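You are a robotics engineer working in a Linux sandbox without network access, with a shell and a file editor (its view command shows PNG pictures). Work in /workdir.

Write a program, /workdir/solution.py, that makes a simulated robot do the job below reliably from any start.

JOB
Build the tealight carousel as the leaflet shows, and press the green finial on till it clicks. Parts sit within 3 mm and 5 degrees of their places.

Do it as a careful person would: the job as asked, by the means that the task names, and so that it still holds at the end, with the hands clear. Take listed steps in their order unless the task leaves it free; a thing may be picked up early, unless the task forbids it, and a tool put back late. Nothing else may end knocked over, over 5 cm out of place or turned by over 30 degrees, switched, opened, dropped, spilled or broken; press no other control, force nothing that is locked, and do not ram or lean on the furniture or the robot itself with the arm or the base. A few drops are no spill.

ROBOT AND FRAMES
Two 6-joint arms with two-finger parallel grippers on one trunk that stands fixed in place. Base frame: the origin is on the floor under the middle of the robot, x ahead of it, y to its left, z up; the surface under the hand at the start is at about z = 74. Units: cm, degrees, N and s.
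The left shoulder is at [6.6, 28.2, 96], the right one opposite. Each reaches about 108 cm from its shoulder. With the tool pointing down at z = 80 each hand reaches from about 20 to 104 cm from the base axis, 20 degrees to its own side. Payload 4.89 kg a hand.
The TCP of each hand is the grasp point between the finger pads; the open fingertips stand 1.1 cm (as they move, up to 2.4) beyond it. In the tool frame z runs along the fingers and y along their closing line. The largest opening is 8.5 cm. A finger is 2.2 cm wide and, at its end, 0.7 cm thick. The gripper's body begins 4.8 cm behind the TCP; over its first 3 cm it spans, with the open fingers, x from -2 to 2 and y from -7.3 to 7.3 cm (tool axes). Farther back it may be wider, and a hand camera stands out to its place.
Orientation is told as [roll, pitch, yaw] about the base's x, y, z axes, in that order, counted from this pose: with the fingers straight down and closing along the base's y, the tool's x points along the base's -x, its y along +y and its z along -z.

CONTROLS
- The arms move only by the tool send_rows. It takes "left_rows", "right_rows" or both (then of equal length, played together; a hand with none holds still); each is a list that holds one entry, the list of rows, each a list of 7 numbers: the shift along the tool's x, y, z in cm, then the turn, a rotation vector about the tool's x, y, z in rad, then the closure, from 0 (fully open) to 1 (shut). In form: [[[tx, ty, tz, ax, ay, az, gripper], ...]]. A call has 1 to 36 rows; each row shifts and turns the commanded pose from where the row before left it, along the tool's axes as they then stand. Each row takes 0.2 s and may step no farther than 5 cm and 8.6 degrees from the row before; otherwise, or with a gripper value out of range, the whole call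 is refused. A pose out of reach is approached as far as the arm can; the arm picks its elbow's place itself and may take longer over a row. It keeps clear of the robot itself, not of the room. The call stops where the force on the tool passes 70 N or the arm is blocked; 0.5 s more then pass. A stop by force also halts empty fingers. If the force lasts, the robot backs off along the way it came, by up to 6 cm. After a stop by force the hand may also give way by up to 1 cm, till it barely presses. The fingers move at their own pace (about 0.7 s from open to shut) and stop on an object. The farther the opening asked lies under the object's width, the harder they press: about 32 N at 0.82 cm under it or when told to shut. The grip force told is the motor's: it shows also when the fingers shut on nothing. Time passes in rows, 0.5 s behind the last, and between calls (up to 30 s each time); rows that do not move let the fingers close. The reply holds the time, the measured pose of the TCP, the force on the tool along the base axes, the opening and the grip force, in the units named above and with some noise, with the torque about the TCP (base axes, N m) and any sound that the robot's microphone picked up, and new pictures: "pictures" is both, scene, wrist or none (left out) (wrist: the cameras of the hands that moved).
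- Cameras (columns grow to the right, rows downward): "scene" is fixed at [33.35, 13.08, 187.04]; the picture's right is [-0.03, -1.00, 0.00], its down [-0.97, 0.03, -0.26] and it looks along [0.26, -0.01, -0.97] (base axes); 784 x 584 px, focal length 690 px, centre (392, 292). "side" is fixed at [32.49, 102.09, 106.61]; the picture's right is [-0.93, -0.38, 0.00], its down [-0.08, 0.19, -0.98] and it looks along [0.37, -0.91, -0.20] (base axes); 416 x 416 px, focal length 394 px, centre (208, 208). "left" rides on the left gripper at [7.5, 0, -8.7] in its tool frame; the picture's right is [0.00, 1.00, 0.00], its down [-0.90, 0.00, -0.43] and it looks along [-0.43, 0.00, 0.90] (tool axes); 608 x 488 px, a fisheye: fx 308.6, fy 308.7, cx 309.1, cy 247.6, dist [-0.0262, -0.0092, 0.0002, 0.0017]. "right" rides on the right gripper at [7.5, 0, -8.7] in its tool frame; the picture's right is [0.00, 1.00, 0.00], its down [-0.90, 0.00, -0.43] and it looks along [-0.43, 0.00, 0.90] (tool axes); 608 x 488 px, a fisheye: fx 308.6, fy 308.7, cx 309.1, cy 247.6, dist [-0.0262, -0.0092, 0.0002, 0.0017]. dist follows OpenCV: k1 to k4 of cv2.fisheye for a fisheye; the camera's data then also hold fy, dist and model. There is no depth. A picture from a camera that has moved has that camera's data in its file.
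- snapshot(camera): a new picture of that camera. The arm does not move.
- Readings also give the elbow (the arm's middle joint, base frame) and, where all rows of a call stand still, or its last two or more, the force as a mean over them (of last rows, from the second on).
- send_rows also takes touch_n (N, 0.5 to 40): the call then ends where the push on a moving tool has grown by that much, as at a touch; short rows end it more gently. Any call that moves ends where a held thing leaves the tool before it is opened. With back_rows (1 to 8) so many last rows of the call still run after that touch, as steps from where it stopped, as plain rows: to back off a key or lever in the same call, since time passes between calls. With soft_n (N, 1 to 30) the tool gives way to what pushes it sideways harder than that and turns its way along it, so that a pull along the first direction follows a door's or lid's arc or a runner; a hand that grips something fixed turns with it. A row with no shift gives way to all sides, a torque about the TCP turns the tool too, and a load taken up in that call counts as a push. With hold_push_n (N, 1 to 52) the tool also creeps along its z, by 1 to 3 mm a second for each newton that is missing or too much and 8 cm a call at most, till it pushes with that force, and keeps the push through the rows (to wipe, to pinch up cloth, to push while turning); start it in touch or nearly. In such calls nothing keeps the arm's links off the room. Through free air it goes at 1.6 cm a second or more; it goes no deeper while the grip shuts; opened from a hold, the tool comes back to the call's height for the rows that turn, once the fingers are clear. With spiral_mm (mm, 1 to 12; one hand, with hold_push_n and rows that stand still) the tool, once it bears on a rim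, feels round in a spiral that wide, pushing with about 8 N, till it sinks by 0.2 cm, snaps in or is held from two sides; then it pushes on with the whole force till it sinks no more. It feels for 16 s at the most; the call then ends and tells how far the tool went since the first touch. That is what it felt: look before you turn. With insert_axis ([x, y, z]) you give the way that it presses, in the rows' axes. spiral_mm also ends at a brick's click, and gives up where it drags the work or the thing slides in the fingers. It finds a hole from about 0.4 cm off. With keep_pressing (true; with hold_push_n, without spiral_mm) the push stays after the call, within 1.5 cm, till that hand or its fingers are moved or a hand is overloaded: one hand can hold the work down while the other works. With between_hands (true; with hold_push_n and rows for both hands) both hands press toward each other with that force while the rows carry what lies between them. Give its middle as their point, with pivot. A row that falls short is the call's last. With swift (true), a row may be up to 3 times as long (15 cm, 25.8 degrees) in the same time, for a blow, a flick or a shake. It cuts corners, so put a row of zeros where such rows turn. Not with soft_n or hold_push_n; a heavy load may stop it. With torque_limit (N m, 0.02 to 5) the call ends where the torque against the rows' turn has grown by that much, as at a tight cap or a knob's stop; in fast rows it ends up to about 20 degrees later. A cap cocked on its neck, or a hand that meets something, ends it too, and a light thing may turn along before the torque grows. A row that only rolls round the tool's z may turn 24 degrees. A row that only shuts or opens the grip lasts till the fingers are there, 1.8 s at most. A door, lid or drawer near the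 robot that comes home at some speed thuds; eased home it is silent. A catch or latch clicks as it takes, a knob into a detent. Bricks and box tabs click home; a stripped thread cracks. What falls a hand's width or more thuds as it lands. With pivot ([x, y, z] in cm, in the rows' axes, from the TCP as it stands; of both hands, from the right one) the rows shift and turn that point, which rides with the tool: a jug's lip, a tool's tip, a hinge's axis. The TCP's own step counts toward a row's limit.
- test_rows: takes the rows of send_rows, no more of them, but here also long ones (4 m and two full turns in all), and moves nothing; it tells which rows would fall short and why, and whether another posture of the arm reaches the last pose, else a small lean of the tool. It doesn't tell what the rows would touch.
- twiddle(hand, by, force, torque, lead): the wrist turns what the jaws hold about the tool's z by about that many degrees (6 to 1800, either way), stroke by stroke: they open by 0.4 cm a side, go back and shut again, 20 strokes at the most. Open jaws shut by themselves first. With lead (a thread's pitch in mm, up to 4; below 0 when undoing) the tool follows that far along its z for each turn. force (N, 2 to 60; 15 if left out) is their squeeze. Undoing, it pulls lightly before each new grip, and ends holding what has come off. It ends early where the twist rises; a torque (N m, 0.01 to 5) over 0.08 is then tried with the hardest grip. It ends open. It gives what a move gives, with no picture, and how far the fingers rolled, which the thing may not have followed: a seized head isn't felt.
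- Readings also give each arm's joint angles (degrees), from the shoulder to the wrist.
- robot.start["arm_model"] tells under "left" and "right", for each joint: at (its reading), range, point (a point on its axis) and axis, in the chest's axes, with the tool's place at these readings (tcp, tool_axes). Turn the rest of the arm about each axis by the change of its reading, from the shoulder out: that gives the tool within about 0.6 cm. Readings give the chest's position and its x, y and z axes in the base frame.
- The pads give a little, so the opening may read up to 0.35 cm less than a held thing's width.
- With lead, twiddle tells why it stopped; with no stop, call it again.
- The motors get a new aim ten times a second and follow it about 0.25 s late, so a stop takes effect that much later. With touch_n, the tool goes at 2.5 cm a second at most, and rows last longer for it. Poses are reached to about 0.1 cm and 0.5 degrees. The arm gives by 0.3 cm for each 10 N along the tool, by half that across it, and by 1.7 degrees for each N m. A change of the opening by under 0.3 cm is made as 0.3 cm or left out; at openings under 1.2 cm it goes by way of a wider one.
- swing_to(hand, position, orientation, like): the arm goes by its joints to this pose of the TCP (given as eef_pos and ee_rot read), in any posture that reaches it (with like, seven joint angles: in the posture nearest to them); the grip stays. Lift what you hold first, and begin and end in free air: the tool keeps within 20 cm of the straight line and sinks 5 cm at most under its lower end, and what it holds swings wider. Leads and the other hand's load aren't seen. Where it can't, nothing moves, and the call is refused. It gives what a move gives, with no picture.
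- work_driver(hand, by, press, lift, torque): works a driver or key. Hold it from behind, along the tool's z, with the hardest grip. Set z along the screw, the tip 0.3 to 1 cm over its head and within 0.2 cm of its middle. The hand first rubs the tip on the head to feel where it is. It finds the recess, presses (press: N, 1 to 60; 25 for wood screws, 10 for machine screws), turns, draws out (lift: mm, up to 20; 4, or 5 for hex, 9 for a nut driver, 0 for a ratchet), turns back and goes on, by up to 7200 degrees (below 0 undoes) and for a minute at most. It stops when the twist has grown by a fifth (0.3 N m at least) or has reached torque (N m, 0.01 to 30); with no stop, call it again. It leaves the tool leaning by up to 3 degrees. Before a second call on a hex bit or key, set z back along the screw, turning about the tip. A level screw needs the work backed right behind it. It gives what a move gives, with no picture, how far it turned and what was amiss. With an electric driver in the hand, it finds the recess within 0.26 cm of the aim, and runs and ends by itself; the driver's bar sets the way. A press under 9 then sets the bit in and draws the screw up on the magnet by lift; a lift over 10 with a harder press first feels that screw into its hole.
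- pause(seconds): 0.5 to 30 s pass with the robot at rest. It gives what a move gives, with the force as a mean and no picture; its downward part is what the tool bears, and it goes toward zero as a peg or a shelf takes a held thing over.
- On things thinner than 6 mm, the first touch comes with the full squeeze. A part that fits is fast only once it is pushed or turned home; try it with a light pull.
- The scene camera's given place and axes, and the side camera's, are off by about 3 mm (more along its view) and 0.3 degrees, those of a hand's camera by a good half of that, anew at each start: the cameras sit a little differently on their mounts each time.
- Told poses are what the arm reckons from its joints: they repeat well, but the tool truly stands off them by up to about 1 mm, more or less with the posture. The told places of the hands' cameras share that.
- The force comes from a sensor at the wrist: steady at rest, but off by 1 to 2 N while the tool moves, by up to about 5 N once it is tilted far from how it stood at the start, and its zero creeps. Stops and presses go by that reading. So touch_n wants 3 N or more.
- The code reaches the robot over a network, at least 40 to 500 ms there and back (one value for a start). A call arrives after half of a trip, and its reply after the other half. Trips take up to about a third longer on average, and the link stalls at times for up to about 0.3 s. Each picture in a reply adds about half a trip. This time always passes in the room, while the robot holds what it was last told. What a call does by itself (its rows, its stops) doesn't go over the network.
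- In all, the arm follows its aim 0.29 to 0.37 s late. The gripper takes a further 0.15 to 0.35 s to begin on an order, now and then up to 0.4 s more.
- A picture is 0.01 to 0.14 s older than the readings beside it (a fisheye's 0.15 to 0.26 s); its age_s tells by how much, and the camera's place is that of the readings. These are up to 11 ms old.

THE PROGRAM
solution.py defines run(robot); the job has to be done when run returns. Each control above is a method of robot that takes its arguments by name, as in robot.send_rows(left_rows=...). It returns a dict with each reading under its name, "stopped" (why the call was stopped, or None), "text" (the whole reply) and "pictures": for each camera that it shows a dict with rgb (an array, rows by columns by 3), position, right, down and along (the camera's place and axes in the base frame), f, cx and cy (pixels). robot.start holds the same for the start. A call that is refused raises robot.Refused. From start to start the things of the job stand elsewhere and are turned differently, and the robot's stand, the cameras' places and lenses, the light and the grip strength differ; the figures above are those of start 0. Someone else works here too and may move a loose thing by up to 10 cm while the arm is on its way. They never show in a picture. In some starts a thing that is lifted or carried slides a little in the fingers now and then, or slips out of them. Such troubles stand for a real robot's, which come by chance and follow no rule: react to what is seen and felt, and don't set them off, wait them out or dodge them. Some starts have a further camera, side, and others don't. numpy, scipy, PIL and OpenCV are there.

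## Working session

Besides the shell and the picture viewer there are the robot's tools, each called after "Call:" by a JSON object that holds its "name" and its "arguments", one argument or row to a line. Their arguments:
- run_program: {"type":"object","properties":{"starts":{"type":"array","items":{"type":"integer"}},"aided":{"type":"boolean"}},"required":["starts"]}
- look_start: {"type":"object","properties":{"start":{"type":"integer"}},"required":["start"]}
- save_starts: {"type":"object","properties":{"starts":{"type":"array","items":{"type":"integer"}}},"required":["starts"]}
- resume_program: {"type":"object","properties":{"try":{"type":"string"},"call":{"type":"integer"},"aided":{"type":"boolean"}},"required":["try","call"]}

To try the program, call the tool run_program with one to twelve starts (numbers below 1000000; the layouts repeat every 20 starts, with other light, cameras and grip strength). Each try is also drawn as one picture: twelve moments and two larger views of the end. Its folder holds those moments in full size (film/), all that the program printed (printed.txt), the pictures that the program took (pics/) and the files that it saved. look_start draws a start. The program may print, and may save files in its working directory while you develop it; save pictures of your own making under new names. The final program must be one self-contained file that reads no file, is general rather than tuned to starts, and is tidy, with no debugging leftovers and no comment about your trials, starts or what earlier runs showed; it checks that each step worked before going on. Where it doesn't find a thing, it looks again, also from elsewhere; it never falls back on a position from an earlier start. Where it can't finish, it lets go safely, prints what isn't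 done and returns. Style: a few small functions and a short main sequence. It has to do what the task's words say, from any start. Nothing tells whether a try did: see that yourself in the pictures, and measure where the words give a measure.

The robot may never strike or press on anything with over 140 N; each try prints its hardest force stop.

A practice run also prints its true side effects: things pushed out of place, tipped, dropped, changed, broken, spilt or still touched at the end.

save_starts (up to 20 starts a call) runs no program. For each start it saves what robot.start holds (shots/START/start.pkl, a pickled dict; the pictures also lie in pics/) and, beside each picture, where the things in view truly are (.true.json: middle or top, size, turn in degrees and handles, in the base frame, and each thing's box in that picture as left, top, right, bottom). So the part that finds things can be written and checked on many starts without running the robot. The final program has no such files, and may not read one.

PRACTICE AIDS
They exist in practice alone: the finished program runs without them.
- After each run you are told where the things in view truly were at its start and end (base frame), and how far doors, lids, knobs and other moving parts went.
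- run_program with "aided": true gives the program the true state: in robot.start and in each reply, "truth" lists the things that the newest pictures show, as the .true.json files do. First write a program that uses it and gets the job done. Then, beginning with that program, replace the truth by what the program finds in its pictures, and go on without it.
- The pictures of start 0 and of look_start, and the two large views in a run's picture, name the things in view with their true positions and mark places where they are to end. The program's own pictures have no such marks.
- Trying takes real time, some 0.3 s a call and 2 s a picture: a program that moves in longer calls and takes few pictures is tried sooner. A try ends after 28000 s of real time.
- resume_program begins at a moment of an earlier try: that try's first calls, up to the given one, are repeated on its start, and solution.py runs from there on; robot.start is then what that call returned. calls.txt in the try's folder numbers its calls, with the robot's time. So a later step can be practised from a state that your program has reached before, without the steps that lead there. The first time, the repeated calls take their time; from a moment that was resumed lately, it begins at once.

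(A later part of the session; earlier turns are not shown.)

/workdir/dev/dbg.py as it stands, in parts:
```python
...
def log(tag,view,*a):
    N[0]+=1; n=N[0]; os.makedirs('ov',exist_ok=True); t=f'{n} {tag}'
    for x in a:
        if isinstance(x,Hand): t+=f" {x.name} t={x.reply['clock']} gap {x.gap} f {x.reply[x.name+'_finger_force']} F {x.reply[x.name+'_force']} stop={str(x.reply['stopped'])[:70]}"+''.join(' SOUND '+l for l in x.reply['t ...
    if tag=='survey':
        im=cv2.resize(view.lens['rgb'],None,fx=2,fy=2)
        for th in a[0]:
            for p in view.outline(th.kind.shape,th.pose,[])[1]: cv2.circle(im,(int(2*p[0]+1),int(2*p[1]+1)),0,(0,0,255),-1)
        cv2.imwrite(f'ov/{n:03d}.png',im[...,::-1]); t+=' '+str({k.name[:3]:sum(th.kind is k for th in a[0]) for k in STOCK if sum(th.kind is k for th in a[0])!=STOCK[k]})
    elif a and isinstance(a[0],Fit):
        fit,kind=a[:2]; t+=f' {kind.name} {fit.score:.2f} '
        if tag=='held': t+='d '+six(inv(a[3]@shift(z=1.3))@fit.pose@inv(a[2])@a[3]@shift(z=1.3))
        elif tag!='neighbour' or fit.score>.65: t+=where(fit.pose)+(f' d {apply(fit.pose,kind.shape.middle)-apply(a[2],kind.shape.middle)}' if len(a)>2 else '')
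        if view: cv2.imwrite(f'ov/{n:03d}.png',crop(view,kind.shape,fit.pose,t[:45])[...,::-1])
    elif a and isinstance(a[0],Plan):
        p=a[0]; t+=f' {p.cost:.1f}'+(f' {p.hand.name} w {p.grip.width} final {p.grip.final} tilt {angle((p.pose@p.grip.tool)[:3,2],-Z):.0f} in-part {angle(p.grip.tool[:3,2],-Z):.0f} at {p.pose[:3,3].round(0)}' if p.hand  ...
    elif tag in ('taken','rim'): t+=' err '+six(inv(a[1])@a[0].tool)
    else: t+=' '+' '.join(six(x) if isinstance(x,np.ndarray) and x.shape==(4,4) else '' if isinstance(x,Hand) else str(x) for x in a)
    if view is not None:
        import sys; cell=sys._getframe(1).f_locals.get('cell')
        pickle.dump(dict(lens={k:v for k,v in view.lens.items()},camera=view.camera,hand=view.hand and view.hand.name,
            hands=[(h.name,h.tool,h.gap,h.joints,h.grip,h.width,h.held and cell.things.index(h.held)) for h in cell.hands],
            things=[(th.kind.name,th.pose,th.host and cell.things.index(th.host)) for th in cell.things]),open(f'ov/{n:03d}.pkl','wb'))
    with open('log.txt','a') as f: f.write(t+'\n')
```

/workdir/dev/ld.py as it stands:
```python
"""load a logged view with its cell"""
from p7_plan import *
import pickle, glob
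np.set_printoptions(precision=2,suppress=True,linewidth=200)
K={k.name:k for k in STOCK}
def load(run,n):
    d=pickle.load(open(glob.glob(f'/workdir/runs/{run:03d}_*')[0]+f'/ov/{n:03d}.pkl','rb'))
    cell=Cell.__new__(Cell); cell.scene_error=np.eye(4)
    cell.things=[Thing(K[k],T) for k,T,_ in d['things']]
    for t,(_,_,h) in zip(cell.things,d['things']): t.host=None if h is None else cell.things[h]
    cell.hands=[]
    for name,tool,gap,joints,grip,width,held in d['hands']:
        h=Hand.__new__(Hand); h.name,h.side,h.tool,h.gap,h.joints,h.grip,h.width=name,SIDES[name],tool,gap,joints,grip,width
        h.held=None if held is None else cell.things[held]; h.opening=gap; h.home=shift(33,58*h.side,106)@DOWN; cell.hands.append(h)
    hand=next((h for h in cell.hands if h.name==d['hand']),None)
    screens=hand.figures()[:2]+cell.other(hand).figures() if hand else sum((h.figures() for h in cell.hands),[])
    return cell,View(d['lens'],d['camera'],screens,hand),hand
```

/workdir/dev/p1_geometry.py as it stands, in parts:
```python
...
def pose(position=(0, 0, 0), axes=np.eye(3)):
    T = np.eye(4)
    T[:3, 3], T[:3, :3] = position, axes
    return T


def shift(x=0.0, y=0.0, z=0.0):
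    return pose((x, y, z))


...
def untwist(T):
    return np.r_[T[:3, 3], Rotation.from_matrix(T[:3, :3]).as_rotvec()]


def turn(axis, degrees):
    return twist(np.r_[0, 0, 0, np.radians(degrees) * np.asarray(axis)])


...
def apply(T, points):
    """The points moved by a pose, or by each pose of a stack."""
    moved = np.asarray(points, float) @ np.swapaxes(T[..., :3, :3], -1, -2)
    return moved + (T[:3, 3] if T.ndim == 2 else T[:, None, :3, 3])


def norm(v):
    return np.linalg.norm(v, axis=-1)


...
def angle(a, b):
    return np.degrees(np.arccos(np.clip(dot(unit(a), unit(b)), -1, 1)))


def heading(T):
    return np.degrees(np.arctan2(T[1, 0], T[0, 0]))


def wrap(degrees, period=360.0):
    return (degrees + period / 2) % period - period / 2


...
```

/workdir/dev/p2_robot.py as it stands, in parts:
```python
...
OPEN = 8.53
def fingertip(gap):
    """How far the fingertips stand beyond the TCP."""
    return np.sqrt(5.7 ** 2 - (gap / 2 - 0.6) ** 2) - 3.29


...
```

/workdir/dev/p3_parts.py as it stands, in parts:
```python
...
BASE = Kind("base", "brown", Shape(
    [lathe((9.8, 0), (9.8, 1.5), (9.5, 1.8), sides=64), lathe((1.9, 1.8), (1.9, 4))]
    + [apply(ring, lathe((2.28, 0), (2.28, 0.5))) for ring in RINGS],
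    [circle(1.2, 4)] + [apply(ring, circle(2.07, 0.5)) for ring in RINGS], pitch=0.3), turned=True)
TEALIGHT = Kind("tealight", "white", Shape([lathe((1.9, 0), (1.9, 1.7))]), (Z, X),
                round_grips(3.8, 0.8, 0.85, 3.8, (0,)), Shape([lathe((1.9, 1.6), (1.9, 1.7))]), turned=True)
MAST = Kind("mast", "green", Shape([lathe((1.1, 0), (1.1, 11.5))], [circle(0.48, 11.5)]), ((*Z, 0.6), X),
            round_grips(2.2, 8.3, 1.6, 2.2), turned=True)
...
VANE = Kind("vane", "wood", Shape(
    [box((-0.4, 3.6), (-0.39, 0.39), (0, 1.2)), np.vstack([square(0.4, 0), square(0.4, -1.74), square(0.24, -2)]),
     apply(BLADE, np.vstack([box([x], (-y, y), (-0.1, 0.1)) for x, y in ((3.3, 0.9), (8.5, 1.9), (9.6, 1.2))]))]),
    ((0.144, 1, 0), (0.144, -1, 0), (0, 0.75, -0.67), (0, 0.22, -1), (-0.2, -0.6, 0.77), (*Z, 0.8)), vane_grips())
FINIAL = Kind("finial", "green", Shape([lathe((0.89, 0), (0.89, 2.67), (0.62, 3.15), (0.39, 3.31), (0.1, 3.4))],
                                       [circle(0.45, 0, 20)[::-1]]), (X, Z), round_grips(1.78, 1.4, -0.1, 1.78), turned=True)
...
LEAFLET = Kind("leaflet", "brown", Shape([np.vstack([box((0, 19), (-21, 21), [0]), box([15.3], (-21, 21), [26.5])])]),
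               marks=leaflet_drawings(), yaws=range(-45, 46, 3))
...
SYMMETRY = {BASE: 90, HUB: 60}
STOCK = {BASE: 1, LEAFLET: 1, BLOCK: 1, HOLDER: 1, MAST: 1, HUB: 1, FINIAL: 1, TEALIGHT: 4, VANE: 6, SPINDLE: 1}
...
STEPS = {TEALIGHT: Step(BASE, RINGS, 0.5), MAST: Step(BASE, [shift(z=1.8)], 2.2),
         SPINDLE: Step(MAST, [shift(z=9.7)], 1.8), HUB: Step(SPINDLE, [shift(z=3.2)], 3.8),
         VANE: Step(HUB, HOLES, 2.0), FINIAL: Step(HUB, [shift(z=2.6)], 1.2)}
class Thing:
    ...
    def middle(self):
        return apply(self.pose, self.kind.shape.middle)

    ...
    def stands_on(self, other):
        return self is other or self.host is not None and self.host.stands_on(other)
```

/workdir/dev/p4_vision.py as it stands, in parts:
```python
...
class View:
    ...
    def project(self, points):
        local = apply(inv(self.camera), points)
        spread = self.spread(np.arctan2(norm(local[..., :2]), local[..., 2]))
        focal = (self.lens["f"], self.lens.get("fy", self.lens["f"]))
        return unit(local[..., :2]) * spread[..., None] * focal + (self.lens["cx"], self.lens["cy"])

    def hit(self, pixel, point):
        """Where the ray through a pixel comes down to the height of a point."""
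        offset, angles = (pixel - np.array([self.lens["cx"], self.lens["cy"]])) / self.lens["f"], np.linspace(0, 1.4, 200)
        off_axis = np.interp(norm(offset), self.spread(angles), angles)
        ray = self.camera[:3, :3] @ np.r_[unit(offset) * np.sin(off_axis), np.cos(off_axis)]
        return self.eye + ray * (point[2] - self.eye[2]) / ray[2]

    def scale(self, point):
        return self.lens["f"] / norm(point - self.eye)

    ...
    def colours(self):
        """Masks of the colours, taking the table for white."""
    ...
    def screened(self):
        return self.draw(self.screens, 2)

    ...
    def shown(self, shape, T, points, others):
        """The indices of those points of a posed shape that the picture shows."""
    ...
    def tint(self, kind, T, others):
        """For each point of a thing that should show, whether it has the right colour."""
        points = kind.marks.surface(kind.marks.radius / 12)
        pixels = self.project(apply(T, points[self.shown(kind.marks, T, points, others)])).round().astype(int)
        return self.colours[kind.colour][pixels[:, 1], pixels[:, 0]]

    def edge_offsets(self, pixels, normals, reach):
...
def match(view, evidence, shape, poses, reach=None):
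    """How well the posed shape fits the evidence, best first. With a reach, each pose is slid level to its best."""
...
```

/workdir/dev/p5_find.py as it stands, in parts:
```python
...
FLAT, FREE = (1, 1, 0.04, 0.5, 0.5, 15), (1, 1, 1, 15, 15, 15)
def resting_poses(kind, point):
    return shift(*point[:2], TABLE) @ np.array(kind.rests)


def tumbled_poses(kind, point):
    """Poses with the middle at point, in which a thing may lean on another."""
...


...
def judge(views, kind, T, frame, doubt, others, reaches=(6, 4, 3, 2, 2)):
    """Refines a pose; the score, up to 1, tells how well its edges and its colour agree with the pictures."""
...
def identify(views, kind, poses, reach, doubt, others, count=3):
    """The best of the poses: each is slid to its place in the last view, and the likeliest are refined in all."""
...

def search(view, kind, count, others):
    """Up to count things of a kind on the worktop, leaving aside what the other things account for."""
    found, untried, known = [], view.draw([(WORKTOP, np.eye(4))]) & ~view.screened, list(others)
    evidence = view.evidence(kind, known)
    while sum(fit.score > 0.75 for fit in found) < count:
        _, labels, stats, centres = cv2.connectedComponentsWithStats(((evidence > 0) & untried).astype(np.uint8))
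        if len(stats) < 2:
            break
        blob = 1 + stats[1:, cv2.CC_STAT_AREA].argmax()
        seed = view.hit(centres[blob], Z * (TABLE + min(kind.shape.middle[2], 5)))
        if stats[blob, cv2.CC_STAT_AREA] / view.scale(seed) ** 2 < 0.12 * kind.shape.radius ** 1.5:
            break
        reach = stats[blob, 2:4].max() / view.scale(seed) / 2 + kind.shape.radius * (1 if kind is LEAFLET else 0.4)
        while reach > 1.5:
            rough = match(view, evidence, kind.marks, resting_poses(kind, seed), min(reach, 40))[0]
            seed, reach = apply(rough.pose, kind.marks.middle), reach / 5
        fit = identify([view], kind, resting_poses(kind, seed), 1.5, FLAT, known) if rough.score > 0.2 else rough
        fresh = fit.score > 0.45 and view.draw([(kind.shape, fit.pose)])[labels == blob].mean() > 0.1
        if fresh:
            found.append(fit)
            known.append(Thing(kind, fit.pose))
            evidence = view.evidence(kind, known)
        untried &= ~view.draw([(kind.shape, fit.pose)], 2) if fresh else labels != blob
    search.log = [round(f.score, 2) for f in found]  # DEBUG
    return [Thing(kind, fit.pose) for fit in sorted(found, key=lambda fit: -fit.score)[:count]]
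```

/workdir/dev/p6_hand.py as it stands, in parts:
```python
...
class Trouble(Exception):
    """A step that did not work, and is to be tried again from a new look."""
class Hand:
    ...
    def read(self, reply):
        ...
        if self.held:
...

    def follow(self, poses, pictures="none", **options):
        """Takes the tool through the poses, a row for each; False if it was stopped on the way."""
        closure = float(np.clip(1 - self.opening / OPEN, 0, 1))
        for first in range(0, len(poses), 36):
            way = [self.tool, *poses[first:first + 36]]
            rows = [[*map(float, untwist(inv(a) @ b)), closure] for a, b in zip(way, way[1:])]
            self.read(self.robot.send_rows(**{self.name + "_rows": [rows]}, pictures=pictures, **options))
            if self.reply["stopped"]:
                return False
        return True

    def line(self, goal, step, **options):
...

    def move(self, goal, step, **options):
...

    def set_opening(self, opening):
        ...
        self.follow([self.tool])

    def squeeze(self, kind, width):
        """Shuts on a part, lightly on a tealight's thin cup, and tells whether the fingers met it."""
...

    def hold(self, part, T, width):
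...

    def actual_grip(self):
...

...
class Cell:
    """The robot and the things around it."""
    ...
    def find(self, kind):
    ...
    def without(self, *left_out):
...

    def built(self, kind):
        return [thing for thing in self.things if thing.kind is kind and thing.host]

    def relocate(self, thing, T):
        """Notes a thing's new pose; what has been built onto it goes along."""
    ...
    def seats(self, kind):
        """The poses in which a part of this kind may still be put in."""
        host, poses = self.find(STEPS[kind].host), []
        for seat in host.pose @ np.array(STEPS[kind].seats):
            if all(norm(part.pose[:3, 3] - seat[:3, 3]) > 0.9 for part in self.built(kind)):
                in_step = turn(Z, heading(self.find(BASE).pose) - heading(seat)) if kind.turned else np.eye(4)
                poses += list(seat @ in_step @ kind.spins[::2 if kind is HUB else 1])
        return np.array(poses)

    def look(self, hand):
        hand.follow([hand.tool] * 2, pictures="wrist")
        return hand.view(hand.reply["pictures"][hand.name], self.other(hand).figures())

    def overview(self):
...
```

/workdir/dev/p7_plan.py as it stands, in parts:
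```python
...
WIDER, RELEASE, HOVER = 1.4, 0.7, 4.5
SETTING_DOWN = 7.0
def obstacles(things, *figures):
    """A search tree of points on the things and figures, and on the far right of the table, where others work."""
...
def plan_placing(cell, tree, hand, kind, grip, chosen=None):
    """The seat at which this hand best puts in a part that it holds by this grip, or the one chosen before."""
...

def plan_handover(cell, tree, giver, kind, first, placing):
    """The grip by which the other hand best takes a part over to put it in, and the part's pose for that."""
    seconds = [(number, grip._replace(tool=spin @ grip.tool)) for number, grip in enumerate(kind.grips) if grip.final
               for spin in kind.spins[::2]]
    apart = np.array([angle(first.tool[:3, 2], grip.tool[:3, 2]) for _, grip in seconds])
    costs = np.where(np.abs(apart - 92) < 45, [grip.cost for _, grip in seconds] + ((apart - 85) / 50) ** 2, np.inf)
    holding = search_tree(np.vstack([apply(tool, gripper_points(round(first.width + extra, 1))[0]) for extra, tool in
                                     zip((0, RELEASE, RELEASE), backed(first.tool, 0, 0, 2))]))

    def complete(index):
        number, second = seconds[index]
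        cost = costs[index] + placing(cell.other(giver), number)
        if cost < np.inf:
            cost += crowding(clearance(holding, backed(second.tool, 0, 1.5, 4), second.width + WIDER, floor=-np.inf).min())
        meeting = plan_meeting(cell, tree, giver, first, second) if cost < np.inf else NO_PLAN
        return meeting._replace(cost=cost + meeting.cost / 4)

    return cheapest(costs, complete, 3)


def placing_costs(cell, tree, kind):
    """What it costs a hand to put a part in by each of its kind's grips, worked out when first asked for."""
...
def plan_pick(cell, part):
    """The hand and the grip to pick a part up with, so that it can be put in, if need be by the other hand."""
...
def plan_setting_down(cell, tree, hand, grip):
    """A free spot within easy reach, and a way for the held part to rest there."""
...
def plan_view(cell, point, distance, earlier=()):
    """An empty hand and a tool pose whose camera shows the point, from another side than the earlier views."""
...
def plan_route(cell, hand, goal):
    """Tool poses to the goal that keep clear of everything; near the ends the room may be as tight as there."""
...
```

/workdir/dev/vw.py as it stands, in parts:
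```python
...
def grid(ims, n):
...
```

```bash
cd /workdir/dev; python - <<'E'
s=open('p3_parts.py').read()
s=s.replace("((*Z, 0.6), X)","(Z, (*Z, 0.6), X)")
open('p3_parts.py','w').write(s)

s=open('p5_find.py').read()
s=s.replace('''def search(view, kind, count, others):''','''def still_there(view, thing, others):
    """Whether the picture bears out where a thing is thought to be, or at least does not deny it."""
    marks = thing.kind.marks
    if match(view, view.evidence(thing.kind, others), marks, [thing.pose], 1.5)[0].score > 0.35:
        return True
    return view.screened[tuple(view.pixels(apply(thing.pose, marks.corners)))].mean() > 0.3


def likeliest_point(views, kind, others, around):
    """The point, near or below the given one, at which all the views show most of the kind's colour."""
    span = np.arange(-8, 8.1, 0.3)
    points, votes = box(around[0] + span, around[1] + span, np.arange(TABLE + 0.6, max(around[2], TABLE + 4) + 2, 0.3)), 0
    for view in views:
        blurred = cv2.GaussianBlur(view.evidence(kind, others), (0, 0), 0.6 * view.scale(around))
        votes = votes + np.pad(blurred[1:-1, 1:-1], 1, constant_values=-1)[tuple(view.pixels(points))]
    return points[votes.argmax()]


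def search(view, kind, count, others):''')
open('p5_find.py','w').write(s)

s=open('p4_vision.py').read()
s=s.replace('''    def hit(self, pixel, point):''','''    def pixels(self, points):
        """The rows and the columns of the pixels nearest to the points."""
        return np.clip(self.project(points).round().astype(int)[:, ::-1], 0, np.array(self.image.shape[:2]) - 1).T

    def hit(self, pixel, point):''')
s=s.replace('''        pixels = self.project(apply(T, points[self.shown(kind.marks, T, points, others)])).round().astype(int)
        return self.colours[kind.colour][pixels[:, 1], pixels[:, 0]]
''','''        return self.colours[kind.colour][tuple(self.pixels(apply(T, points[self.shown(kind.marks, T, points, others)])))]
''')
open('p4_vision.py','w').write(s)

s=open('p6_hand.py').read()
s=s.replace('''            way = [self.tool, *poses[first:first + 36]]
''','''            way, gap = [self.tool, *poses[first:first + 36]], self.gap
''')
s=s.replace('''            if self.reply["stopped"]:
                return False
''','''            if self.held and ("left the tool" in self.reply["text"] or self.gap < max(self.opening, 0) + 0.07 < gap - 0.07):
                name, self.held = self.held.kind.name, None
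                raise Trouble(f"the {name} slipped out of the {self.name} hand")
            if self.reply["stopped"]:
                return False
''')
s=s.replace('''    def built(self, kind):''','''    def loose(self):
        return [thing for thing in self.things if not thing.host and all(thing is not hand.held for hand in self.hands)]

    def built(self, kind):''')
s=s.replace('''    def look(self, hand):''','''    def settle(self, part):
        """Counts a part as built in if it sits in one of the free seats, and tells whether it does."""
        part.host, host = None, self.find(STEPS[part.kind].host)
        if host and (host.host or host.kind is BASE):
            for offset in inv(self.seats(part.kind)) @ part.pose:
                if norm(offset[:3, 3]) < 0.45 and angle(offset[:3, 2], Z) < 5.5 and (part.kind.turned or abs(heading(offset)) < 8):
                    part.host = host
        return part.host is not None

    def look(self, hand):''')
s=s.replace('''        return np.array(poses)
''','''        return np.reshape(poses, (-1, 4, 4))
''')
open('p6_hand.py','w').write(s)
E
cat > p8_job.py <<'E'
from p7_plan import *
from dbg import log


# ---------------------------------------------------------------- moving and looking

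def travel(cell, hand, goal):
    way = untwist(inv(hand.tool) @ goal)
    if norm(way[:3]) < 1.5 and norm(way[3:]) < 0.1:
        hand.move(goal, 1.0)
    elif not hand.follow(plan_route(cell, hand, goal)):
        raise Trouble(f"the {hand.name} hand was stopped: {hand.reply['stopped']}")


def park(cell, *hands):
    for hand in hands:
        if not hand.held and norm(hand.tool[:3, 3] - hand.home[:3, 3]) > 2:
            travel(cell, hand, hand.home)


def look_at(cell, point, distance=11.0, earlier=()):
    plan = plan_view(cell, point, distance, earlier)
    if not plan.hand:
        raise Trouble("no hand gets a view")
    park(cell, cell.other(plan.hand))
    plan.hand.opening = OPEN
    travel(cell, plan.hand, plan.pose)
    return cell.look(plan.hand)


def locate(cell, thing, distance=11.0):
    """Finds a thing from close by, looking from two sides if it does not simply rest on the table."""
    kind, others = thing.kind, [other for other in cell.things if not other.stands_on(thing)]
    views = [look_at(cell, thing.middle, distance)]
    fit = identify(views, kind, resting_poses(kind, thing.middle), 3, FLAT, others)
    log("locate", views[0], fit, kind)
    if fit.score < (0.62 if kind is MAST else 0.75) and kind in STEPS:
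        views.append(look_at(cell, thing.middle, distance, views))
        point = likeliest_point(views, kind, others, thing.middle)
        poses = [*resting_poses(kind, point)] * (point[2] < TABLE + 2 * kind.shape.radius) + tumbled_poses(kind, point)
        fit = identify(views, kind, poses, kind.shape.radius, FREE, others, 10)
        log("tumbled", views[-1], fit, kind)
    if fit.score < 0.55:
        return False
    cell.relocate(thing, turned_like(kind, fit.pose, thing.pose))
    for other in cell.loose():
        if other.kind is not LEAFLET and 0 < norm(other.middle - thing.middle) < other.kind.shape.radius + 11:
            fit = judge(views, other.kind, other.pose, pose(other.middle), (0.5, 0.5, 0.04, 0.5, 0.5, 3),
                        cell.without(other), (10, 7, 4, 3, 2))
            if fit.score > 0.65:
                cell.relocate(other, fit.pose)
    return True


def turned_like(kind, T, before):
    """Of the poses that look like T, the one nearest to the pose before."""
    if kind not in SYMMETRY or min(T[2, 2], before[2, 2]) < 0.9:
        return T
    return T @ turn(Z, heading(before) - heading(T) - wrap(heading(before) - heading(T), SYMMETRY[kind]))


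def survey(cell):
    """Checks the loose things in the fixed camera's picture, and searches it for those that have moved."""
    def moved():
        return [thing for thing in cell.loose() if not still_there(view, thing, cell.without(thing))]

    view = cell.overview()
    if len(cell.things) == sum(STOCK.values()) and not moved():
        return
    park(cell, *cell.hands)
    view, base = cell.overview(), cell.find(BASE)
    gone = moved()
    log("moved", None, [(thing.kind.name, thing.middle.round(1)) for thing in gone])
    cell.things = cell.without(*gone)
    for kind, count in STOCK.items():
        earlier = [thing for thing in gone if thing.kind is kind]
        others = [thing for thing in cell.things if not any(thing.stands_on(old) for old in earlier)]
        found = search(view, kind, count - sum(thing.kind is kind for thing in cell.things), others)
        cell.things += found + earlier[len(found):]
        if kind is BASE and earlier and found:
            cell.things[-1] = base
            cell.relocate(base, turned_like(BASE, found[0].pose, base.pose))
    log("survey", view, cell.things)
    if not cell.find(BASE):
        raise Trouble("the base is not in sight")
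    if base in (None, *gone):
        seen = cell.find(BASE).middle
        if locate(cell, cell.find(BASE), 14) and not base:
            cell.scene_error = pose(cell.find(BASE).middle - seen)
            for thing in cell.without(cell.find(BASE)):
                thing.pose = cell.scene_error @ thing.pose


def sightings(cell, kind):
    """Where loose parts of a kind seem to be: in the fixed camera's pictures, then in a hand's, all over the table."""
    for _ in range(3):
        survey(cell)
        loose = [thing for thing in cell.loose() if thing.kind is kind]
        yield from sorted(loose, key=lambda thing: 50 * thing.tries + norm(thing.middle - cell.find(BASE).middle))[:1]
    spots = box(range(34, 95, 18), range(-40, 60, 22), [TABLE])
    for spot in spots[np.argsort(norm(spots - cell.find(BASE).middle))]:
        for part in search(look_at(cell, spot, 16), kind, 1, cell.things):
            cell.things.append(part)
            yield part


def seek(cell, kind):
    for part in sightings(cell, kind):
        if locate(cell, part):
            return part
        cell.things.remove(part)
    raise Trouble(f"no loose {kind.name} is in sight")


def measure(cell, view, thing, doubt):
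    """Refines the pose of a thing that is where it is thought to be, give or take a little."""
    others = cell.without(thing)
    fit = judge([view], thing.kind, thing.pose, pose(thing.pose[:3, 3]), doubt, others)
    if fit.score < 0.7:
        poses = [thing.pose @ turn(Z, yaw) for yaw in ([0] if thing.kind.turned else (-20, -10, 0, 10, 20))]
        guess = match(view, view.evidence(thing.kind, others), thing.kind.marks, poses, 1.5)[0].pose
        fit = max(fit, judge([view], thing.kind, guess, pose(guess[:3, 3]), doubt, others), key=lambda fit: fit.score)
    log("measure", view, fit, thing.kind, thing.pose)
    if fit.score < 0.55:
        raise Trouble(f"the {thing.kind.name} is not where it was")
    cell.relocate(thing, fit.pose)


def measure_held(cell, view, hand):
    """Finds how the part sits in the fingers: it may have slid along the pads or turned between them."""
    part, others = hand.held, cell.without(hand.held)
    frame, doubt = hand.tool @ shift(z=fingertip(hand.width) - 1.07), (0.15, 0.03, 0.15, 0.4, 3, 0.4)
    fit = judge([view], part.kind, part.pose, frame, doubt, others)
    if fit.score < 0.75:
        slides = [frame @ shift(x, 0, z) @ turn(Y, tilt) @ inv(frame) @ part.pose
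                  for x in np.arange(-1.2, 1.3, 0.3) for z in np.arange(-0.9, 1.9, 0.3) for tilt in range(-48, 49, 8)]
        evidence = view.evidence(part.kind, others)
        for guess in match(view, evidence, part.kind.marks, slides)[:6]:
            other = judge([view], part.kind, guess.pose, frame, (0.3, 0.03, 0.3, 0.4, 6, 0.4), others)
            fit = other if other.score > fit.score + 0.03 else fit
    log("held", view, fit, part.kind, part.pose, hand.tool)
    if fit.score < 0.45:
        raise Trouble(f"the {part.kind.name} does not show in the fingers")
    hand.hold(part, fit.pose, hand.width)


# ---------------------------------------------------------------- handling

def pick(cell, part):
    part.tries += 1
    _, hand, grip, _ = plan = plan_pick(cell, part)
    if not hand:
        raise Trouble(f"the {part.kind.name} cannot be reached")
    log("pick", None, plan)
    park(cell, cell.other(hand))
    hand.opening = min(grip.width + WIDER, OPEN)
    travel(cell, hand, part.pose @ grip.tool @ shift(z=-HOVER))
    measure(cell, cell.look(hand), part, (0.5, 0.5, 0.03, 0.3, 0.3, 3))
    take(hand, part, grip)
    hand.move(shift(z=4) @ hand.tool, 0.6)
    return hand


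def take(hand, part, grip):
    """Closes in on a part from just behind its grip, feeling the way, and shuts the fingers on it."""
    goal = part.pose @ grip.tool
    hand.move(goal @ shift(z=-HOVER + 1), 1.0)
    if not (hand.line(goal, 0.4, touch_n=5) or norm(hand.tool[:3, 3] - goal[:3, 3]) < 0.3) or not hand.squeeze(part.kind, grip.width):
        log("missed", None, hand)
        hand.set_opening(grip.width + WIDER)
        hand.line(hand.tool @ shift(z=-HOVER), 1.0)
        raise Trouble(f"the {hand.name} hand did not get hold of the {part.kind.name}")
    log("taken", None, hand, goal)
    hand.hold(part, hand.tool @ inv(grip.tool), grip.width)


def let_go(hand, retreat):
    hand.held = None
    hand.set_opening(max(hand.width + RELEASE, 1.4))
    hand.move(retreat, 0.8)


def hand_over(cell, giver, plan):
    part, taker = giver.held, plan.hand
    park(cell, taker)
    travel(cell, giver, plan.pose @ inv(giver.grip))
    measure_held(cell, cell.look(giver), giver)
    taker.opening = min(plan.grip.width + WIDER, OPEN)
    travel(cell, taker, part.pose @ plan.grip.tool @ shift(z=-HOVER))
    measure(cell, cell.look(taker), part, (0.12, 0.12, 0.12, 1, 1, 1))
    take(taker, part, plan.grip)
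    let_go(giver, giver.tool @ shift(z=-HOVER))
    park(cell, giver)


def set_down(cell, hand):
    park(cell, cell.other(hand))
    plan = plan_setting_down(cell, obstacles(cell.without(hand.held)), hand, hand.actual_grip())
    if not plan.hand:
        raise Trouble(f"there is no room to set the {hand.held.kind.name} down")
    goal = plan.pose @ inv(hand.grip)
    travel(cell, hand, shift(z=3) @ goal)
    hand.line(shift(z=0.05) @ goal, 0.25, touch_n=4)
    log("down", None, hand)
    let_go(hand, shift(z=HOVER) @ hand.tool)


def line_up(cell, hand):
    """Brings the held part over its seat, measuring both on the way down, and returns the seat."""
    part, step = hand.held, STEPS[hand.held.kind]
    host, seat = cell.find(step.host), None
    for height in (4.0, 1.2, None):
        plan = plan_placing(cell, obstacles(cell.without(part)), hand, part.kind, hand.actual_grip(), seat)
        if not plan.hand:
            raise Trouble(f"the {part.kind.name} sits badly in the fingers")
        seat = plan.pose
        if height:
            travel(cell, hand, seat @ shift(z=step.depth + height) @ inv(hand.grip))
            view = cell.look(hand)
            measure_held(cell, view, hand)
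            measure(cell, view, host, (0.3, 0.3, 0.03, 0.1, 0.1, 3) if host.kind is BASE else (0.1, 0.1, 0.03, 0.3, 0.3, 8))
    return seat


def put_in(cell, hand):
    """Lowers the held part into its seat and lets go, unless it stops short."""
    part, step = hand.held, STEPS[hand.held.kind]
    park(cell, cell.other(hand))
    seat = line_up(cell, hand)

    def tool_at(height):
        return seat @ shift(z=height) @ inv(hand.grip)

    hand.move(tool_at(step.depth + 0.8), 0.2)
    hand.move(tool_at(step.depth + 0.35), 0.1)
    if hand.line(tool_at(max(step.depth - 0.5, 0)), 0.08, touch_n=4):
        hand.line(tool_at(-0.5), 0.2, touch_n=4)
    log("in", None, hand, inv(seat) @ part.pose)
    if part.kind is FINIAL:
        hand.follow([hand.tool] * 15, hold_push_n=45)
        log("press", None, hand, inv(seat) @ part.pose, hand.reply["text"])
    if (inv(seat) @ part.pose)[2, 3] > max(0.3, step.depth / 3):
        return hand.move(tool_at(step.depth + 2), 0.5)
    let_go(hand, shift(z=HOVER) @ hand.tool)
    part.pose = seat
    measure(cell, cell.look(hand), part, (0.1, 0.1, 0.1, 1, 1, 3))
    log("seated", None, inv(seat) @ part.pose)
    if not cell.settle(part):
        raise Trouble(f"the {part.kind.name} does not sit right")


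def install(cell, kind):
    """One go at one part: it is picked up, passed on or laid out anew as need be, and put in."""
    count = len(cell.built(kind))
    log("install", None, kind.name, count)
    for _ in range(6):
        hand = next((hand for hand in cell.hands if hand.held), None)
        if not hand:
            part = seek(cell, kind)
            if cell.settle(part):
                return
            hand = pick(cell, part)
        tree, grip = obstacles(cell.without(hand.held)), hand.actual_grip()
        if grip.final and plan_placing(cell, tree, hand, kind, grip).hand:
            put_in(cell, hand)
            if len(cell.built(kind)) > count:
                return
            continue
        plan = plan_handover(cell, tree, hand, kind, grip, placing_costs(cell, tree, kind))
        log("handover", None, plan)
        if plan.cost < SETTING_DOWN + 1:
            hand_over(cell, hand, plan)
        else:
            set_down(cell, hand)
    raise Trouble(f"no good grip on the {kind.name}")


def build(cell):
    survey(cell)
    for hand in cell.hands:
        if hand.held:
            set_down(cell, hand)
    for kind in STEPS:
        while len(cell.built(kind)) < STOCK[kind]:
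            install(cell, kind)
    park(cell, *cell.hands)


def run(robot):
    cell = Cell(robot)
    for _ in range(20):
        try:
            return build(cell)
        except (Trouble, robot.Refused) as trouble:
            print(trouble)
            log("TROUBLE", None, trouble, *cell.hands)
E
python - <<'E'
s=open('/workdir/dev/dbg.py').read()
s=s.replace("""    if view is not None:
        import sys;""","""    if tag=='install':
        import sys; cell=sys._getframe(1).f_locals.get('cell'); t+=f' t={max(h.reply["clock"] for h in cell.hands)}'
        pickle.dump(dict(err=cell.scene_error,hands=[(h.camera,h.calibrations,h.opening,h.grip,h.width,h.held and cell.things.index(h.held)) for h in cell.hands],
            things=[(th.kind.name,th.pose,th.host and cell.things.index(th.host)) for th in cell.things]),open(f'ov/{n:03d}.state','wb'))
    if view is not None:
        import sys;""")
s=s.replace("""t+=f" {x.name} t={x.reply['clock']} gap {x.gap} f {x.reply[x.name+'_finger_force']} F {x.reply[x.name+'_force']} stop={str(x.reply['stopped'])[:70]}\"""","""t+=f" {x.name} t={x.reply['clock']} gap {x.gap} f {x.reply[x.name+'_finger_force']} F {x.reply[x.name+'_force']}"+(f" STOP {x.reply['stopped'][11:].replace('the force on the tool changed by as much','touch')[:26]}" if x.reply['stopped'] else '')+(f' at {x.tool[:3,3].round(0)}' if tag=='TROUBLE' else '')""")
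open('/workdir/dev/dbg.py','w').write(s)
E
grep -n "STOP" dbg.py | cut -c1-100; python -c "import p8_job"
cat > t5.py <<'E'
from ld import *
import time
cell,view,_=load(7,1)
t=time.time()
for th in cell.things:
    print(th.kind.name, round(match(view, view.evidence(th.kind, cell.without(th)), th.kind.marks, [th.pose], 1.5)[0].score,2), still_there(view,th,cell.without(th)))
print(time.time()-t)
cell,view,_=load(7,101); th=min([t for t in cell.things if t.kind is VANE],key=lambda t:norm(t.middle-[55,-9,75]))
c2,v2,_=load(7,107)
t=time.time();print(likeliest_point([view,v2],VANE,cell.without(th),th.middle),th.middle,time.time()-t)
for k in (VANE,FINIAL,TEALIGHT):
  t=time.time();f=search(view,k,1,[x for x in cell.things if x.kind is not k or (k is VANE and x is not th)]);print([x.middle for x in f],search.log,time.time()-t)
E
OMP_NUM_THREADS=1 python t5.py
```

```text
16:        if isinstance(x,Hand): t+=f" {x.name} t={x.reply['clock']} gap {x.gap} f {x.reply[x.name+
base 0.92 True
leaflet 0.59 True
block 0.77 True
holder 0.68 True
mast 0.52 True
hub 0.77 True
finial 0.76 True
tealight 0.9 True
tealight 0.87 True
tealight 0.9 True
tealight 0.88 True
vane 0.85 True
vane 0.83 True
vane 0.84 True
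vane 0.83 True
vane 0.81 True
vane 0.76 True
spindle 0.71 True
0.5470156669616699
[51.87 -8.89 74.6 ] [55.97 -9.29 75.22] 0.191741943359375
[array([55.99, -9.21, 75.18])] [np.float64(0.87)] 0.504009485244751
[array([ 52.17, -17.01,  74.92])] [np.float64(0.96)] 0.17159652709960938
[] [] 0.23175883293151855
```

Call:
{"name": "run_program", "arguments": {
  "starts": [0,1,2]
}}

```text
start 0: the program crashed; ended at 513 s after 252 calls; force stops 0; side effects: none; picture: runs/008_start0/film.png
truly, at the start (base frame, cm): carousel base middle [63.8, 7.8, 76.0], turned -86.0 degrees; tealight middle [40.6, 22.2, 75.1], turned -24.0 degrees; tealight middle [68.1, 24.7, 75.1], turned 98.0 degrees; tealight middle [80.8, 14.9, 75.1], turned 24.0 degrees; tealight middle [47.6, 10.2, 75.1], turned 122.0 degrees; green mast middle [59.7, 36.8, 80.3], turned 74.0 degrees; brass spindle middle [60.2, 23.4, 77.5], turned -126.0 degrees; red hub middle [37.9, 13.5, 75.3], turned -176.0 degrees; wooden vane middle [55.9, -9.3, 75.1], turned 3.0 degrees; wooden vane middle [83.3, -6.9, 75.1], turned -20.0 degrees; wooden vane middle [84.3, -19.7, 75.1], turned -119.0 degrees; wooden vane middle [35.5, -2.3, 75.1], turned -13.0 degrees; wooden vane middle [46.1, -20.5, 75.1], turned -114.0 degrees; wooden vane middle [48.6, -32.6, 75.1], turned 111.0 degrees; green finial middle [52.1, -17.1, 74.9], turned -34.0 degrees; vane holder middle [65.5, -19.1, 75.4], turned -87.0 degrees
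truly, at the end (base frame, cm): carousel base middle [63.8, 7.8, 76.0], turned -86.0 degrees; tealight middle [58.8, 12.2, 76.9], turned -25.0 degrees; tealight middle [68.2, 12.8, 76.9], turned 88.0 degrees; tealight middle [68.7, 3.5, 76.9], turned 10.0 degrees; tealight middle [59.4, 2.9, 76.9], turned 120.0 degrees; green mast middle [63.8, 7.8, 81.5], turned 52.0 degrees; brass spindle middle [63.8, 7.8, 89.0], turned -139.0 degrees; red hub middle [63.8, 7.8, 90.0], turned -177.0 degrees; wooden vane middle [67.3, 2.4, 91.0], turned -57.0 degrees; wooden vane middle [40.0, 12.0, 75.1], turned -21.0 degrees; wooden vane middle [84.3, -19.7, 75.1], turned -119.0 degrees; wooden vane middle [35.5, -2.3, 75.1], turned -13.0 degrees; wooden vane middle [46.1, -20.5, 75.1], turned -114.0 degrees; wooden vane middle [48.6, -32.6, 75.1], turned 111.0 degrees; green finial middle [52.1, -17.1, 74.9], turned -34.0 degrees; vane holder middle [65.5, -19.1, 75.4], turned -87.0 degrees
the left hand did not get hold of the vane
Traceback (most recent call last):
  File "/workdir/dev/p8_job.py", line 293, in run
    return build(cell)
  File "/workdir/dev/p8_job.py", line 285, in build
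    install(cell, kind)
    ~~~~~~~^^^^^^^^^^^^
  File "/workdir/dev/p8_job.py", line 259, in install
    part = seek(cell, kind)
  File "/workdir/dev/p8_job.py", line 109, in seek
    if locate(cell, part):
       ~~~~~~^^^^^^^^^^^^
  File "/workdir/dev/p8_job.py", line 40, in locate
    poses = [*resting_poses(kind, point)] * (point[2] < TABLE + 2 * kind.shape.radius) + tumbled_poses(kind, point)
            ~~~~~~~~~~~~~~~~~~~~~~~~~~~~~~^~~~~~~~~~~~~~~~~~~~~~~~~~~~~~~~~~~~~~~~~~~~
TypeError: can't multiply sequence by non-int of type 'numpy.bool'

start 1: the program ran to its end; ended at 930 s after 443 calls; force stops 0; side effects: carousel hub is still touched; picture: runs/008_start1/film.png
truly, at the start (base frame, cm): carousel base middle [84.0, -1.9, 76.0], turned 9.0 degrees; tealight middle [62.7, 9.1, 75.1], turned 62.0 degrees; tealight middle [67.1, 40.1, 75.1], turned 164.0 degrees; tealight middle [52.2, 18.9, 75.1], turned -83.0 degrees; tealight middle [64.7, 28.4, 75.1], turned -17.0 degrees; green mast middle [73.0, 23.7, 80.3], turned 94.0 degrees; brass spindle middle [68.1, 5.0, 77.5], turned 107.0 degrees; red hub middle [66.8, -1.5, 75.3], turned -85.0 degrees; wooden vane middle [73.4, -40.1, 75.1], turned -109.0 degrees; wooden vane middle [73.0, -17.6, 76.5], turned 0.0 degrees; wooden vane middle [47.1, 2.1, 75.1], turned 5.0 degrees; wooden vane middle [55.0, -32.8, 75.1], turned -110.0 degrees; wooden vane middle [55.3, -11.6, 75.1], turned 90.0 degrees; wooden vane middle [77.1, -26.3, 75.1], turned 170.0 degrees; green finial middle [84.7, -35.0, 74.9], turned 52.0 degrees; vane holder middle [67.2, -24.5, 75.4], turned -90.0 degrees
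truly, at the end (base frame, cm): carousel base middle [84.0, -1.9, 76.0], turned 9.0 degrees; tealight middle [78.6, 2.0, 76.9], turned 59.0 degrees; tealight middle [89.4, -5.8, 76.9], turned -140.0 degrees; tealight middle [80.2, -7.3, 76.9], turned -160.0 degrees; tealight middle [87.9, 3.4, 76.9], turned -28.0 degrees; green mast middle [84.0, -1.9, 81.5], turned -45.0 degrees; brass spindle middle [84.0, -1.9, 89.0], turned 83.0 degrees; red hub middle [83.7, -1.9, 97.9], turned -111.0 degrees; wooden vane middle [73.4, -40.1, 75.1], turned -109.0 degrees; wooden vane middle [73.0, -17.6, 76.5], turned 0.0 degrees; wooden vane middle [47.1, 2.1, 75.1], turned 5.0 degrees; wooden vane middle [55.0, -32.8, 75.1], turned -110.0 degrees; wooden vane middle [55.3, -11.6, 75.1], turned 90.0 degrees; wooden vane middle [77.1, -26.3, 75.1], turned 170.0 degrees; green finial middle [84.7, -35.0, 74.9], turned 52.0 degrees; pink tablet middle [36.9, -62.0, 79.0], turned -90.0 degrees
the spindle is not where it was
the spindle is not where it was
the spindle is not where it was
the spindle is not where it was
the spindle is not where it was
the spindle is not where it was
the spindle is not where it was
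the spindle is not where it was
the spindle is not where it was
the spindle is not where it was
the spindle is not where it was
the spindle is not where it was
the spindle is not where it was
the spindle is not where it was
the spindle is not where it was
the spindle is not where it was
the spindle is not where it was
the spindle is not where it was
the spindle is not where it was
the spindle is not where it was

start 2: the program ran to its end; ended at 883 s after 479 calls; force stops 0; side effects: carousel hub is still touched; picture: runs/008_start2/film.png
truly, at the start (base frame, cm): carousel base middle [49.5, 5.5, 76.0], turned -8.0 degrees; tealight middle [66.5, 30.5, 75.1], turned -3.0 degrees; tealight middle [72.1, 40.5, 75.1], turned 14.0 degrees; tealight middle [56.0, 28.4, 75.1], turned 145.0 degrees; tealight middle [68.5, 7.3, 75.1], turned -13.0 degrees; green mast middle [66.0, 22.8, 80.3], turned 108.0 degrees; brass spindle middle [78.5, 0.3, 77.5], turned -114.0 degrees; red hub middle [91.3, -15.1, 75.3], turned 136.0 degrees; wooden vane middle [86.7, -25.1, 75.1], turned -19.0 degrees; wooden vane middle [53.8, -20.1, 75.1], turned -35.0 degrees; wooden vane middle [80.7, 12.0, 75.1], turned 94.0 degrees; wooden vane middle [72.6, -18.7, 76.5], turned 4.0 degrees; wooden vane middle [90.8, -2.1, 75.1], turned -52.0 degrees; wooden vane middle [55.6, -34.7, 75.1], turned -61.0 degrees; green finial middle [34.9, -0.5, 74.9], turned -177.0 degrees; mast holder middle [66.9, 20.2, 75.3], turned -72.0 degrees
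truly, at the end (base frame, cm): carousel base middle [49.5, 5.5, 76.0], turned -8.0 degrees; tealight middle [53.4, 0.2, 76.9], turned -41.0 degrees; tealight middle [44.2, 1.5, 76.9], turned -30.0 degrees; tealight middle [45.5, 10.8, 76.9], turned 120.0 degrees; tealight middle [54.7, 9.5, 76.9], turned -10.0 degrees; green mast middle [49.5, 5.5, 81.5], turned 85.0 degrees; brass spindle middle [49.5, 5.4, 89.0], turned -113.0 degrees; red hub middle [49.6, 5.6, 95.0], turned 172.0 degrees; wooden vane middle [86.7, -25.1, 75.1], turned -19.0 degrees; wooden vane middle [53.8, -20.1, 75.1], turned -35.0 degrees; wooden vane middle [80.7, 12.0, 75.1], turned 94.0 degrees; wooden vane middle [72.6, -18.7, 76.5], turned 4.0 degrees; wooden vane middle [90.8, -2.1, 75.1], turned -52.0 degrees; wooden vane middle [55.6, -34.7, 75.1], turned -61.0 degrees; green finial middle [34.9, -0.5, 74.9], turned -177.0 degrees; mast holder middle [66.9, 20.2, 75.3], turned -72.0 degrees
the spindle is not where it was
the spindle is not where it was
the spindle is not where it was
the spindle is not where it was
the spindle is not where it was
the spindle is not where it was
the spindle is not where it was
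the spindle is not where it was
the spindle is not where it was
the spindle is not where it was
the spindle is not where it was
the spindle is not where it was
the spindle is not where it was
the spindle is not where it was
the spindle is not where it was
the spindle is not where it was
the spindle is not where it was
the spindle is not where it was
the spindle is not where it was
the spindle is not where it was
```

```bash
cd /workdir/runs; ls -la --time-style=full-iso 008_start*/log.txt 008_start*/ov/001* 008_start*/ov/002.png| cut -c30-; tail -22 008_start0/log.txt | cut -c1-170; echo; grep -n -m1 -B12 -A8 TROUBLE 008_start1/log.txt | cut -c1-170; echo; grep -n -m1 -B8 -A3 TROUBLE 008_start2/log.txt | cut -c1-170
```

```text
949 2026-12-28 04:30:33.332071710 +0000 008_start0/log.txt
801 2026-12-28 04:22:03.867879087 +0000 008_start0/ov/002.png
308 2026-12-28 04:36:57.108136385 +0000 008_start1/log.txt
426 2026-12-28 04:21:59.503878927 +0000 008_start1/ov/002.png
487 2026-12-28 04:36:55.506952211 +0000 008_start2/log.txt
301 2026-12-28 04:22:03.131879060 +0000 008_start2/ov/002.png
120 measure vane 0.74 (37.73 20.61 80.39) yaw -8.8 tilt 60.0 d [-0.05  0.07  0.14]
121 taken left t=402.1 gap 0.81 f 31.5 F [0.0, -2.2, -3.6] err -0.01 -0.02 0.05 | -0.0 0.1 0.0
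122 held vane 0.92 d -0.04 0.00 0.07 | 0.1 0.0 -0.2
123 measure hub 0.92 (63.78 7.82 88.80) yaw 3.6 tilt 0.4 d [-0.02  0.11  0.01]
124 held vane 0.76 d 0.08 0.01 -0.04 | 0.4 -0.9 -0.2
125 measure hub 0.93 (63.76 7.81 88.82) yaw 3.5 tilt 0.2 d [-0.02 -0.01  0.01]
126 in left t=431.0 gap 0.81 f 31.4 F [0.0, -0.1, 1.5] STOP row 10 (left hand): touch   0.01 0.00 -0.04 | 0.3 -0.0 -0.0
127 measure vane 0.83 (64.74 6.23 91.39) yaw -56.8 tilt 1.6 d [-0.05 -0.07 -0.16]
128 seated 0.03 -0.05 -0.03 | -0.7 1.6 -0.3
129 install vane 1 t=435.9
130 locate vane 0.84 (79.13 -5.26 74.43) yaw -19.7 tilt 89.8
131 pick 5.1 right w 0.2 final False tilt 30 in-part 119 at [79. -5. 74.]
132 measure vane 0.92 (79.08 -5.27 74.40) yaw -19.6 tilt 90.1 d [-0.05 -0.01 -0.04]
133 taken right t=461.3 gap 0.23 f 26.2 F [-0.2, -0.1, 1.2] err 0.01 -0.03 -0.03 | 0.1 0.2 0.1
134 handover 1.4 left w 0.78 final True tilt 59 in-part 0 at [38. 20. 80.]
135 held vane 0.70 d -0.17 -0.01 0.54 | 0.4 2.4 0.1
136 measure vane 0.66 (38.65 19.34 80.13) yaw -6.9 tilt 60.4 d [ 0.73 -1.18  0.09]
137 missed left t=482.6 gap 1.68 f 32.2 F [-0.8, -2.4, -1.8] 
138 TROUBLE left t=485.9 gap 2.2 f 0.1 F [-0.4, -2.4, -4.0] at [40. 25. 84.] right t=471.4 gap 0.23 f 26.2 F [-0.2, -0.8, -0.6] at [45. 17. 84.] the left hand did not get
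139 down right t=495.9 gap 0.23 f 25.6 F [0.4, -0.6, 0.0] 
140 install vane 1 t=499.8
141 locate vane 0.73 (31.12 -1.12 74.45) yaw -13.6 tilt 90.1

73-73 held spindle 0.77 d 0.02 0.00 -0.03 | -0.0 -0.3 0.0
74-74 measure mast 0.75 (83.99 -1.78 75.82) yaw -170.7 tilt 0.3 d [-0.02 -0.01 -0.  ]
75-75 in left t=267.9 gap 1.81 f 17.8 F [-1.2, 0.0, 0.4] STOP row 9 (left hand): touch a  0.01 0.02 0.10 | -0.0 -0.1 -0.2
76-76 measure spindle 0.74 (84.02 -1.86 85.52) yaw -21.0 tilt 0.6 d [ 0.    0.01 -0.  ]
77-77 seated 0.05 -0.01 0.00 | -0.4 -0.7 0.0
78-78 install hub 0 t=272.7
79-79 locate hub 0.96 (66.80 -1.41 74.02) yaw 34.5 tilt 0.1
80-80 pick 1.4 left w 5.8 final True tilt 10 in-part 10 at [67. -1. 74.]
81-81 measure hub 0.98 (66.81 -1.44 74.04) yaw 34.6 tilt 0.2 d [ 0.01 -0.02  0.02]
82-82 taken left t=286.4 gap 5.81 f 17.5 F [-0.7, 0.8, -0.4] err -0.02 0.02 -0.08 | 0.1 -0.1 0.2
83-83 held hub 0.96 d 0.02 0.00 0.06 | 0.1 0.3 -0.1
84-84 measure spindle 0.11 (85.34 0.09 85.55) yaw -21.7 tilt 0.8 d [ 1.34  1.97 -0.  ]
85:85 TROUBLE left t=293.6 gap 5.81 f 18.8 F [-1.1, 0.6, -0.9] at [84. -2. 99.] right t=30.2 gap 8.53 f 0.1 F [0.0, 0.3, -0.1] at [ 33. -58. 106.] the spindle is not wher
86-86 down left t=301.9 gap 5.81 f 17.6 F [-0.1, 0.1, 0.6] 
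87-87 install hub 0 t=305.4
88-88 locate hub 0.96 (39.98 -15.95 74.00) yaw 44.8 tilt 0.2
89-89 pick 1.3 left w 5.8 final True tilt 20 in-part 20 at [ 40. -16.  74.]
90-90 measure hub 0.97 (39.97 -15.96 74.03) yaw -15.1 tilt 0.2 d [-0.01 -0.    0.03]
91-91 taken left t=319.2 gap 5.75 f 21.8 F [-1.0, -0.3, -0.4] err 0.05 0.05 -0.01 | 0.0 -0.0 0.3
92-92 held hub 0.97 d -0.03 0.00 -0.02 | 0.0 0.2 -0.3
93-93 measure spindle 0.00 (84.00 -1.88 85.55) yaw -21.1 tilt 0.7 d [0. 0. 0.]

75-75 seated -0.04 0.02 0.00 | 0.5 0.0 -0.9
76-76 install hub 0 t=231.5
77-77 locate hub 0.94 (91.35 -14.94 74.00) yaw 15.8 tilt 0.8
78-78 pick 1.2 right w 5.8 final True tilt 9 in-part 10 at [ 91. -15.  74.]
79-79 measure hub 0.96 (91.35 -14.95 73.97) yaw 15.6 tilt 0.6 d [-0.   -0.01 -0.03]
80-80 taken right t=255.5 gap 5.77 f 29.8 F [1.5, 0.5, -0.5] err -0.03 -0.02 0.06 | -0.1 -0.3 -0.1
81-81 held hub 0.97 d 0.10 -0.00 -0.06 | -0.0 1.0 0.2
82-82 measure spindle 0.21 (51.00 5.07 85.55) yaw 1.8 tilt 0.4 d [ 1.6  -0.45 -0.01]
83:83 TROUBLE left t=238.0 gap 2.49 f 0.1 F [0.8, 0.1, 0.3] at [ 33.  58. 106.] right t=263.0 gap 5.77 f 29.8 F [2.0, -0.2, -1.4] at [ 49.   5. 100.] the spindle is not w
84-84 down right t=270.2 gap 5.77 f 30.4 F [0.9, -0.1, -0.3] 
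85-85 install hub 0 t=274.2
86-86 locate hub 0.95 (40.06 28.10 73.95) yaw 15.1 tilt 0.2ls: cannot access '008_start*/ov/001*': No such file or directory
```

```bash
cd /workdir/dev; cat > ov.py <<'E'
import sys,cv2,numpy as np,glob
from vw import grid
ims=[]
for a in sys.argv[1:]:
    if '_' in a: r,s=a.split('_'); run=f'/workdir/runs/{int(r):03d}_start{s}'
    else: ims.append(cv2.imread(f'{run}/ov/{int(a):03d}.png'))
ims=[i for i in ims if i is not None]
cv2.imwrite('/workdir/v/ov.png',grid(ims,min(4,len(ims))))
E
sed -i "s|def load(run,n):|def load(run,s,n):|; s|glob.glob(f'/workdir/runs/{run:03d}_\*')\[0\]+f'/ov|f'/workdir/runs/{run:03d}_start{s}'+f'/ov|" ld.py; python ov.py 8_0 135 136 141 8_1 83 84 8_2 82; grep -n "spindle" ../runs/008_start0/log.txt | tail -3; python ov.py 8_0 135 136 141 8_1 83 84 8_2 82 7_0 94 96
```

```text
99:99 measure spindle 0.90 (63.77 7.84 85.73) yaw -12.2 tilt 0.4 d [-0.03  0.01  0.17]
107:107 measure spindle 0.82 (63.75 7.82 85.73) yaw -13.8 tilt 0.5 d [-0.02 -0.02 -0.  ]
109:109 measure spindle 0.60 (63.78 7.85 85.73) yaw -13.8 tilt 0.6 d [ 0.03  0.04 -0.  ]
```

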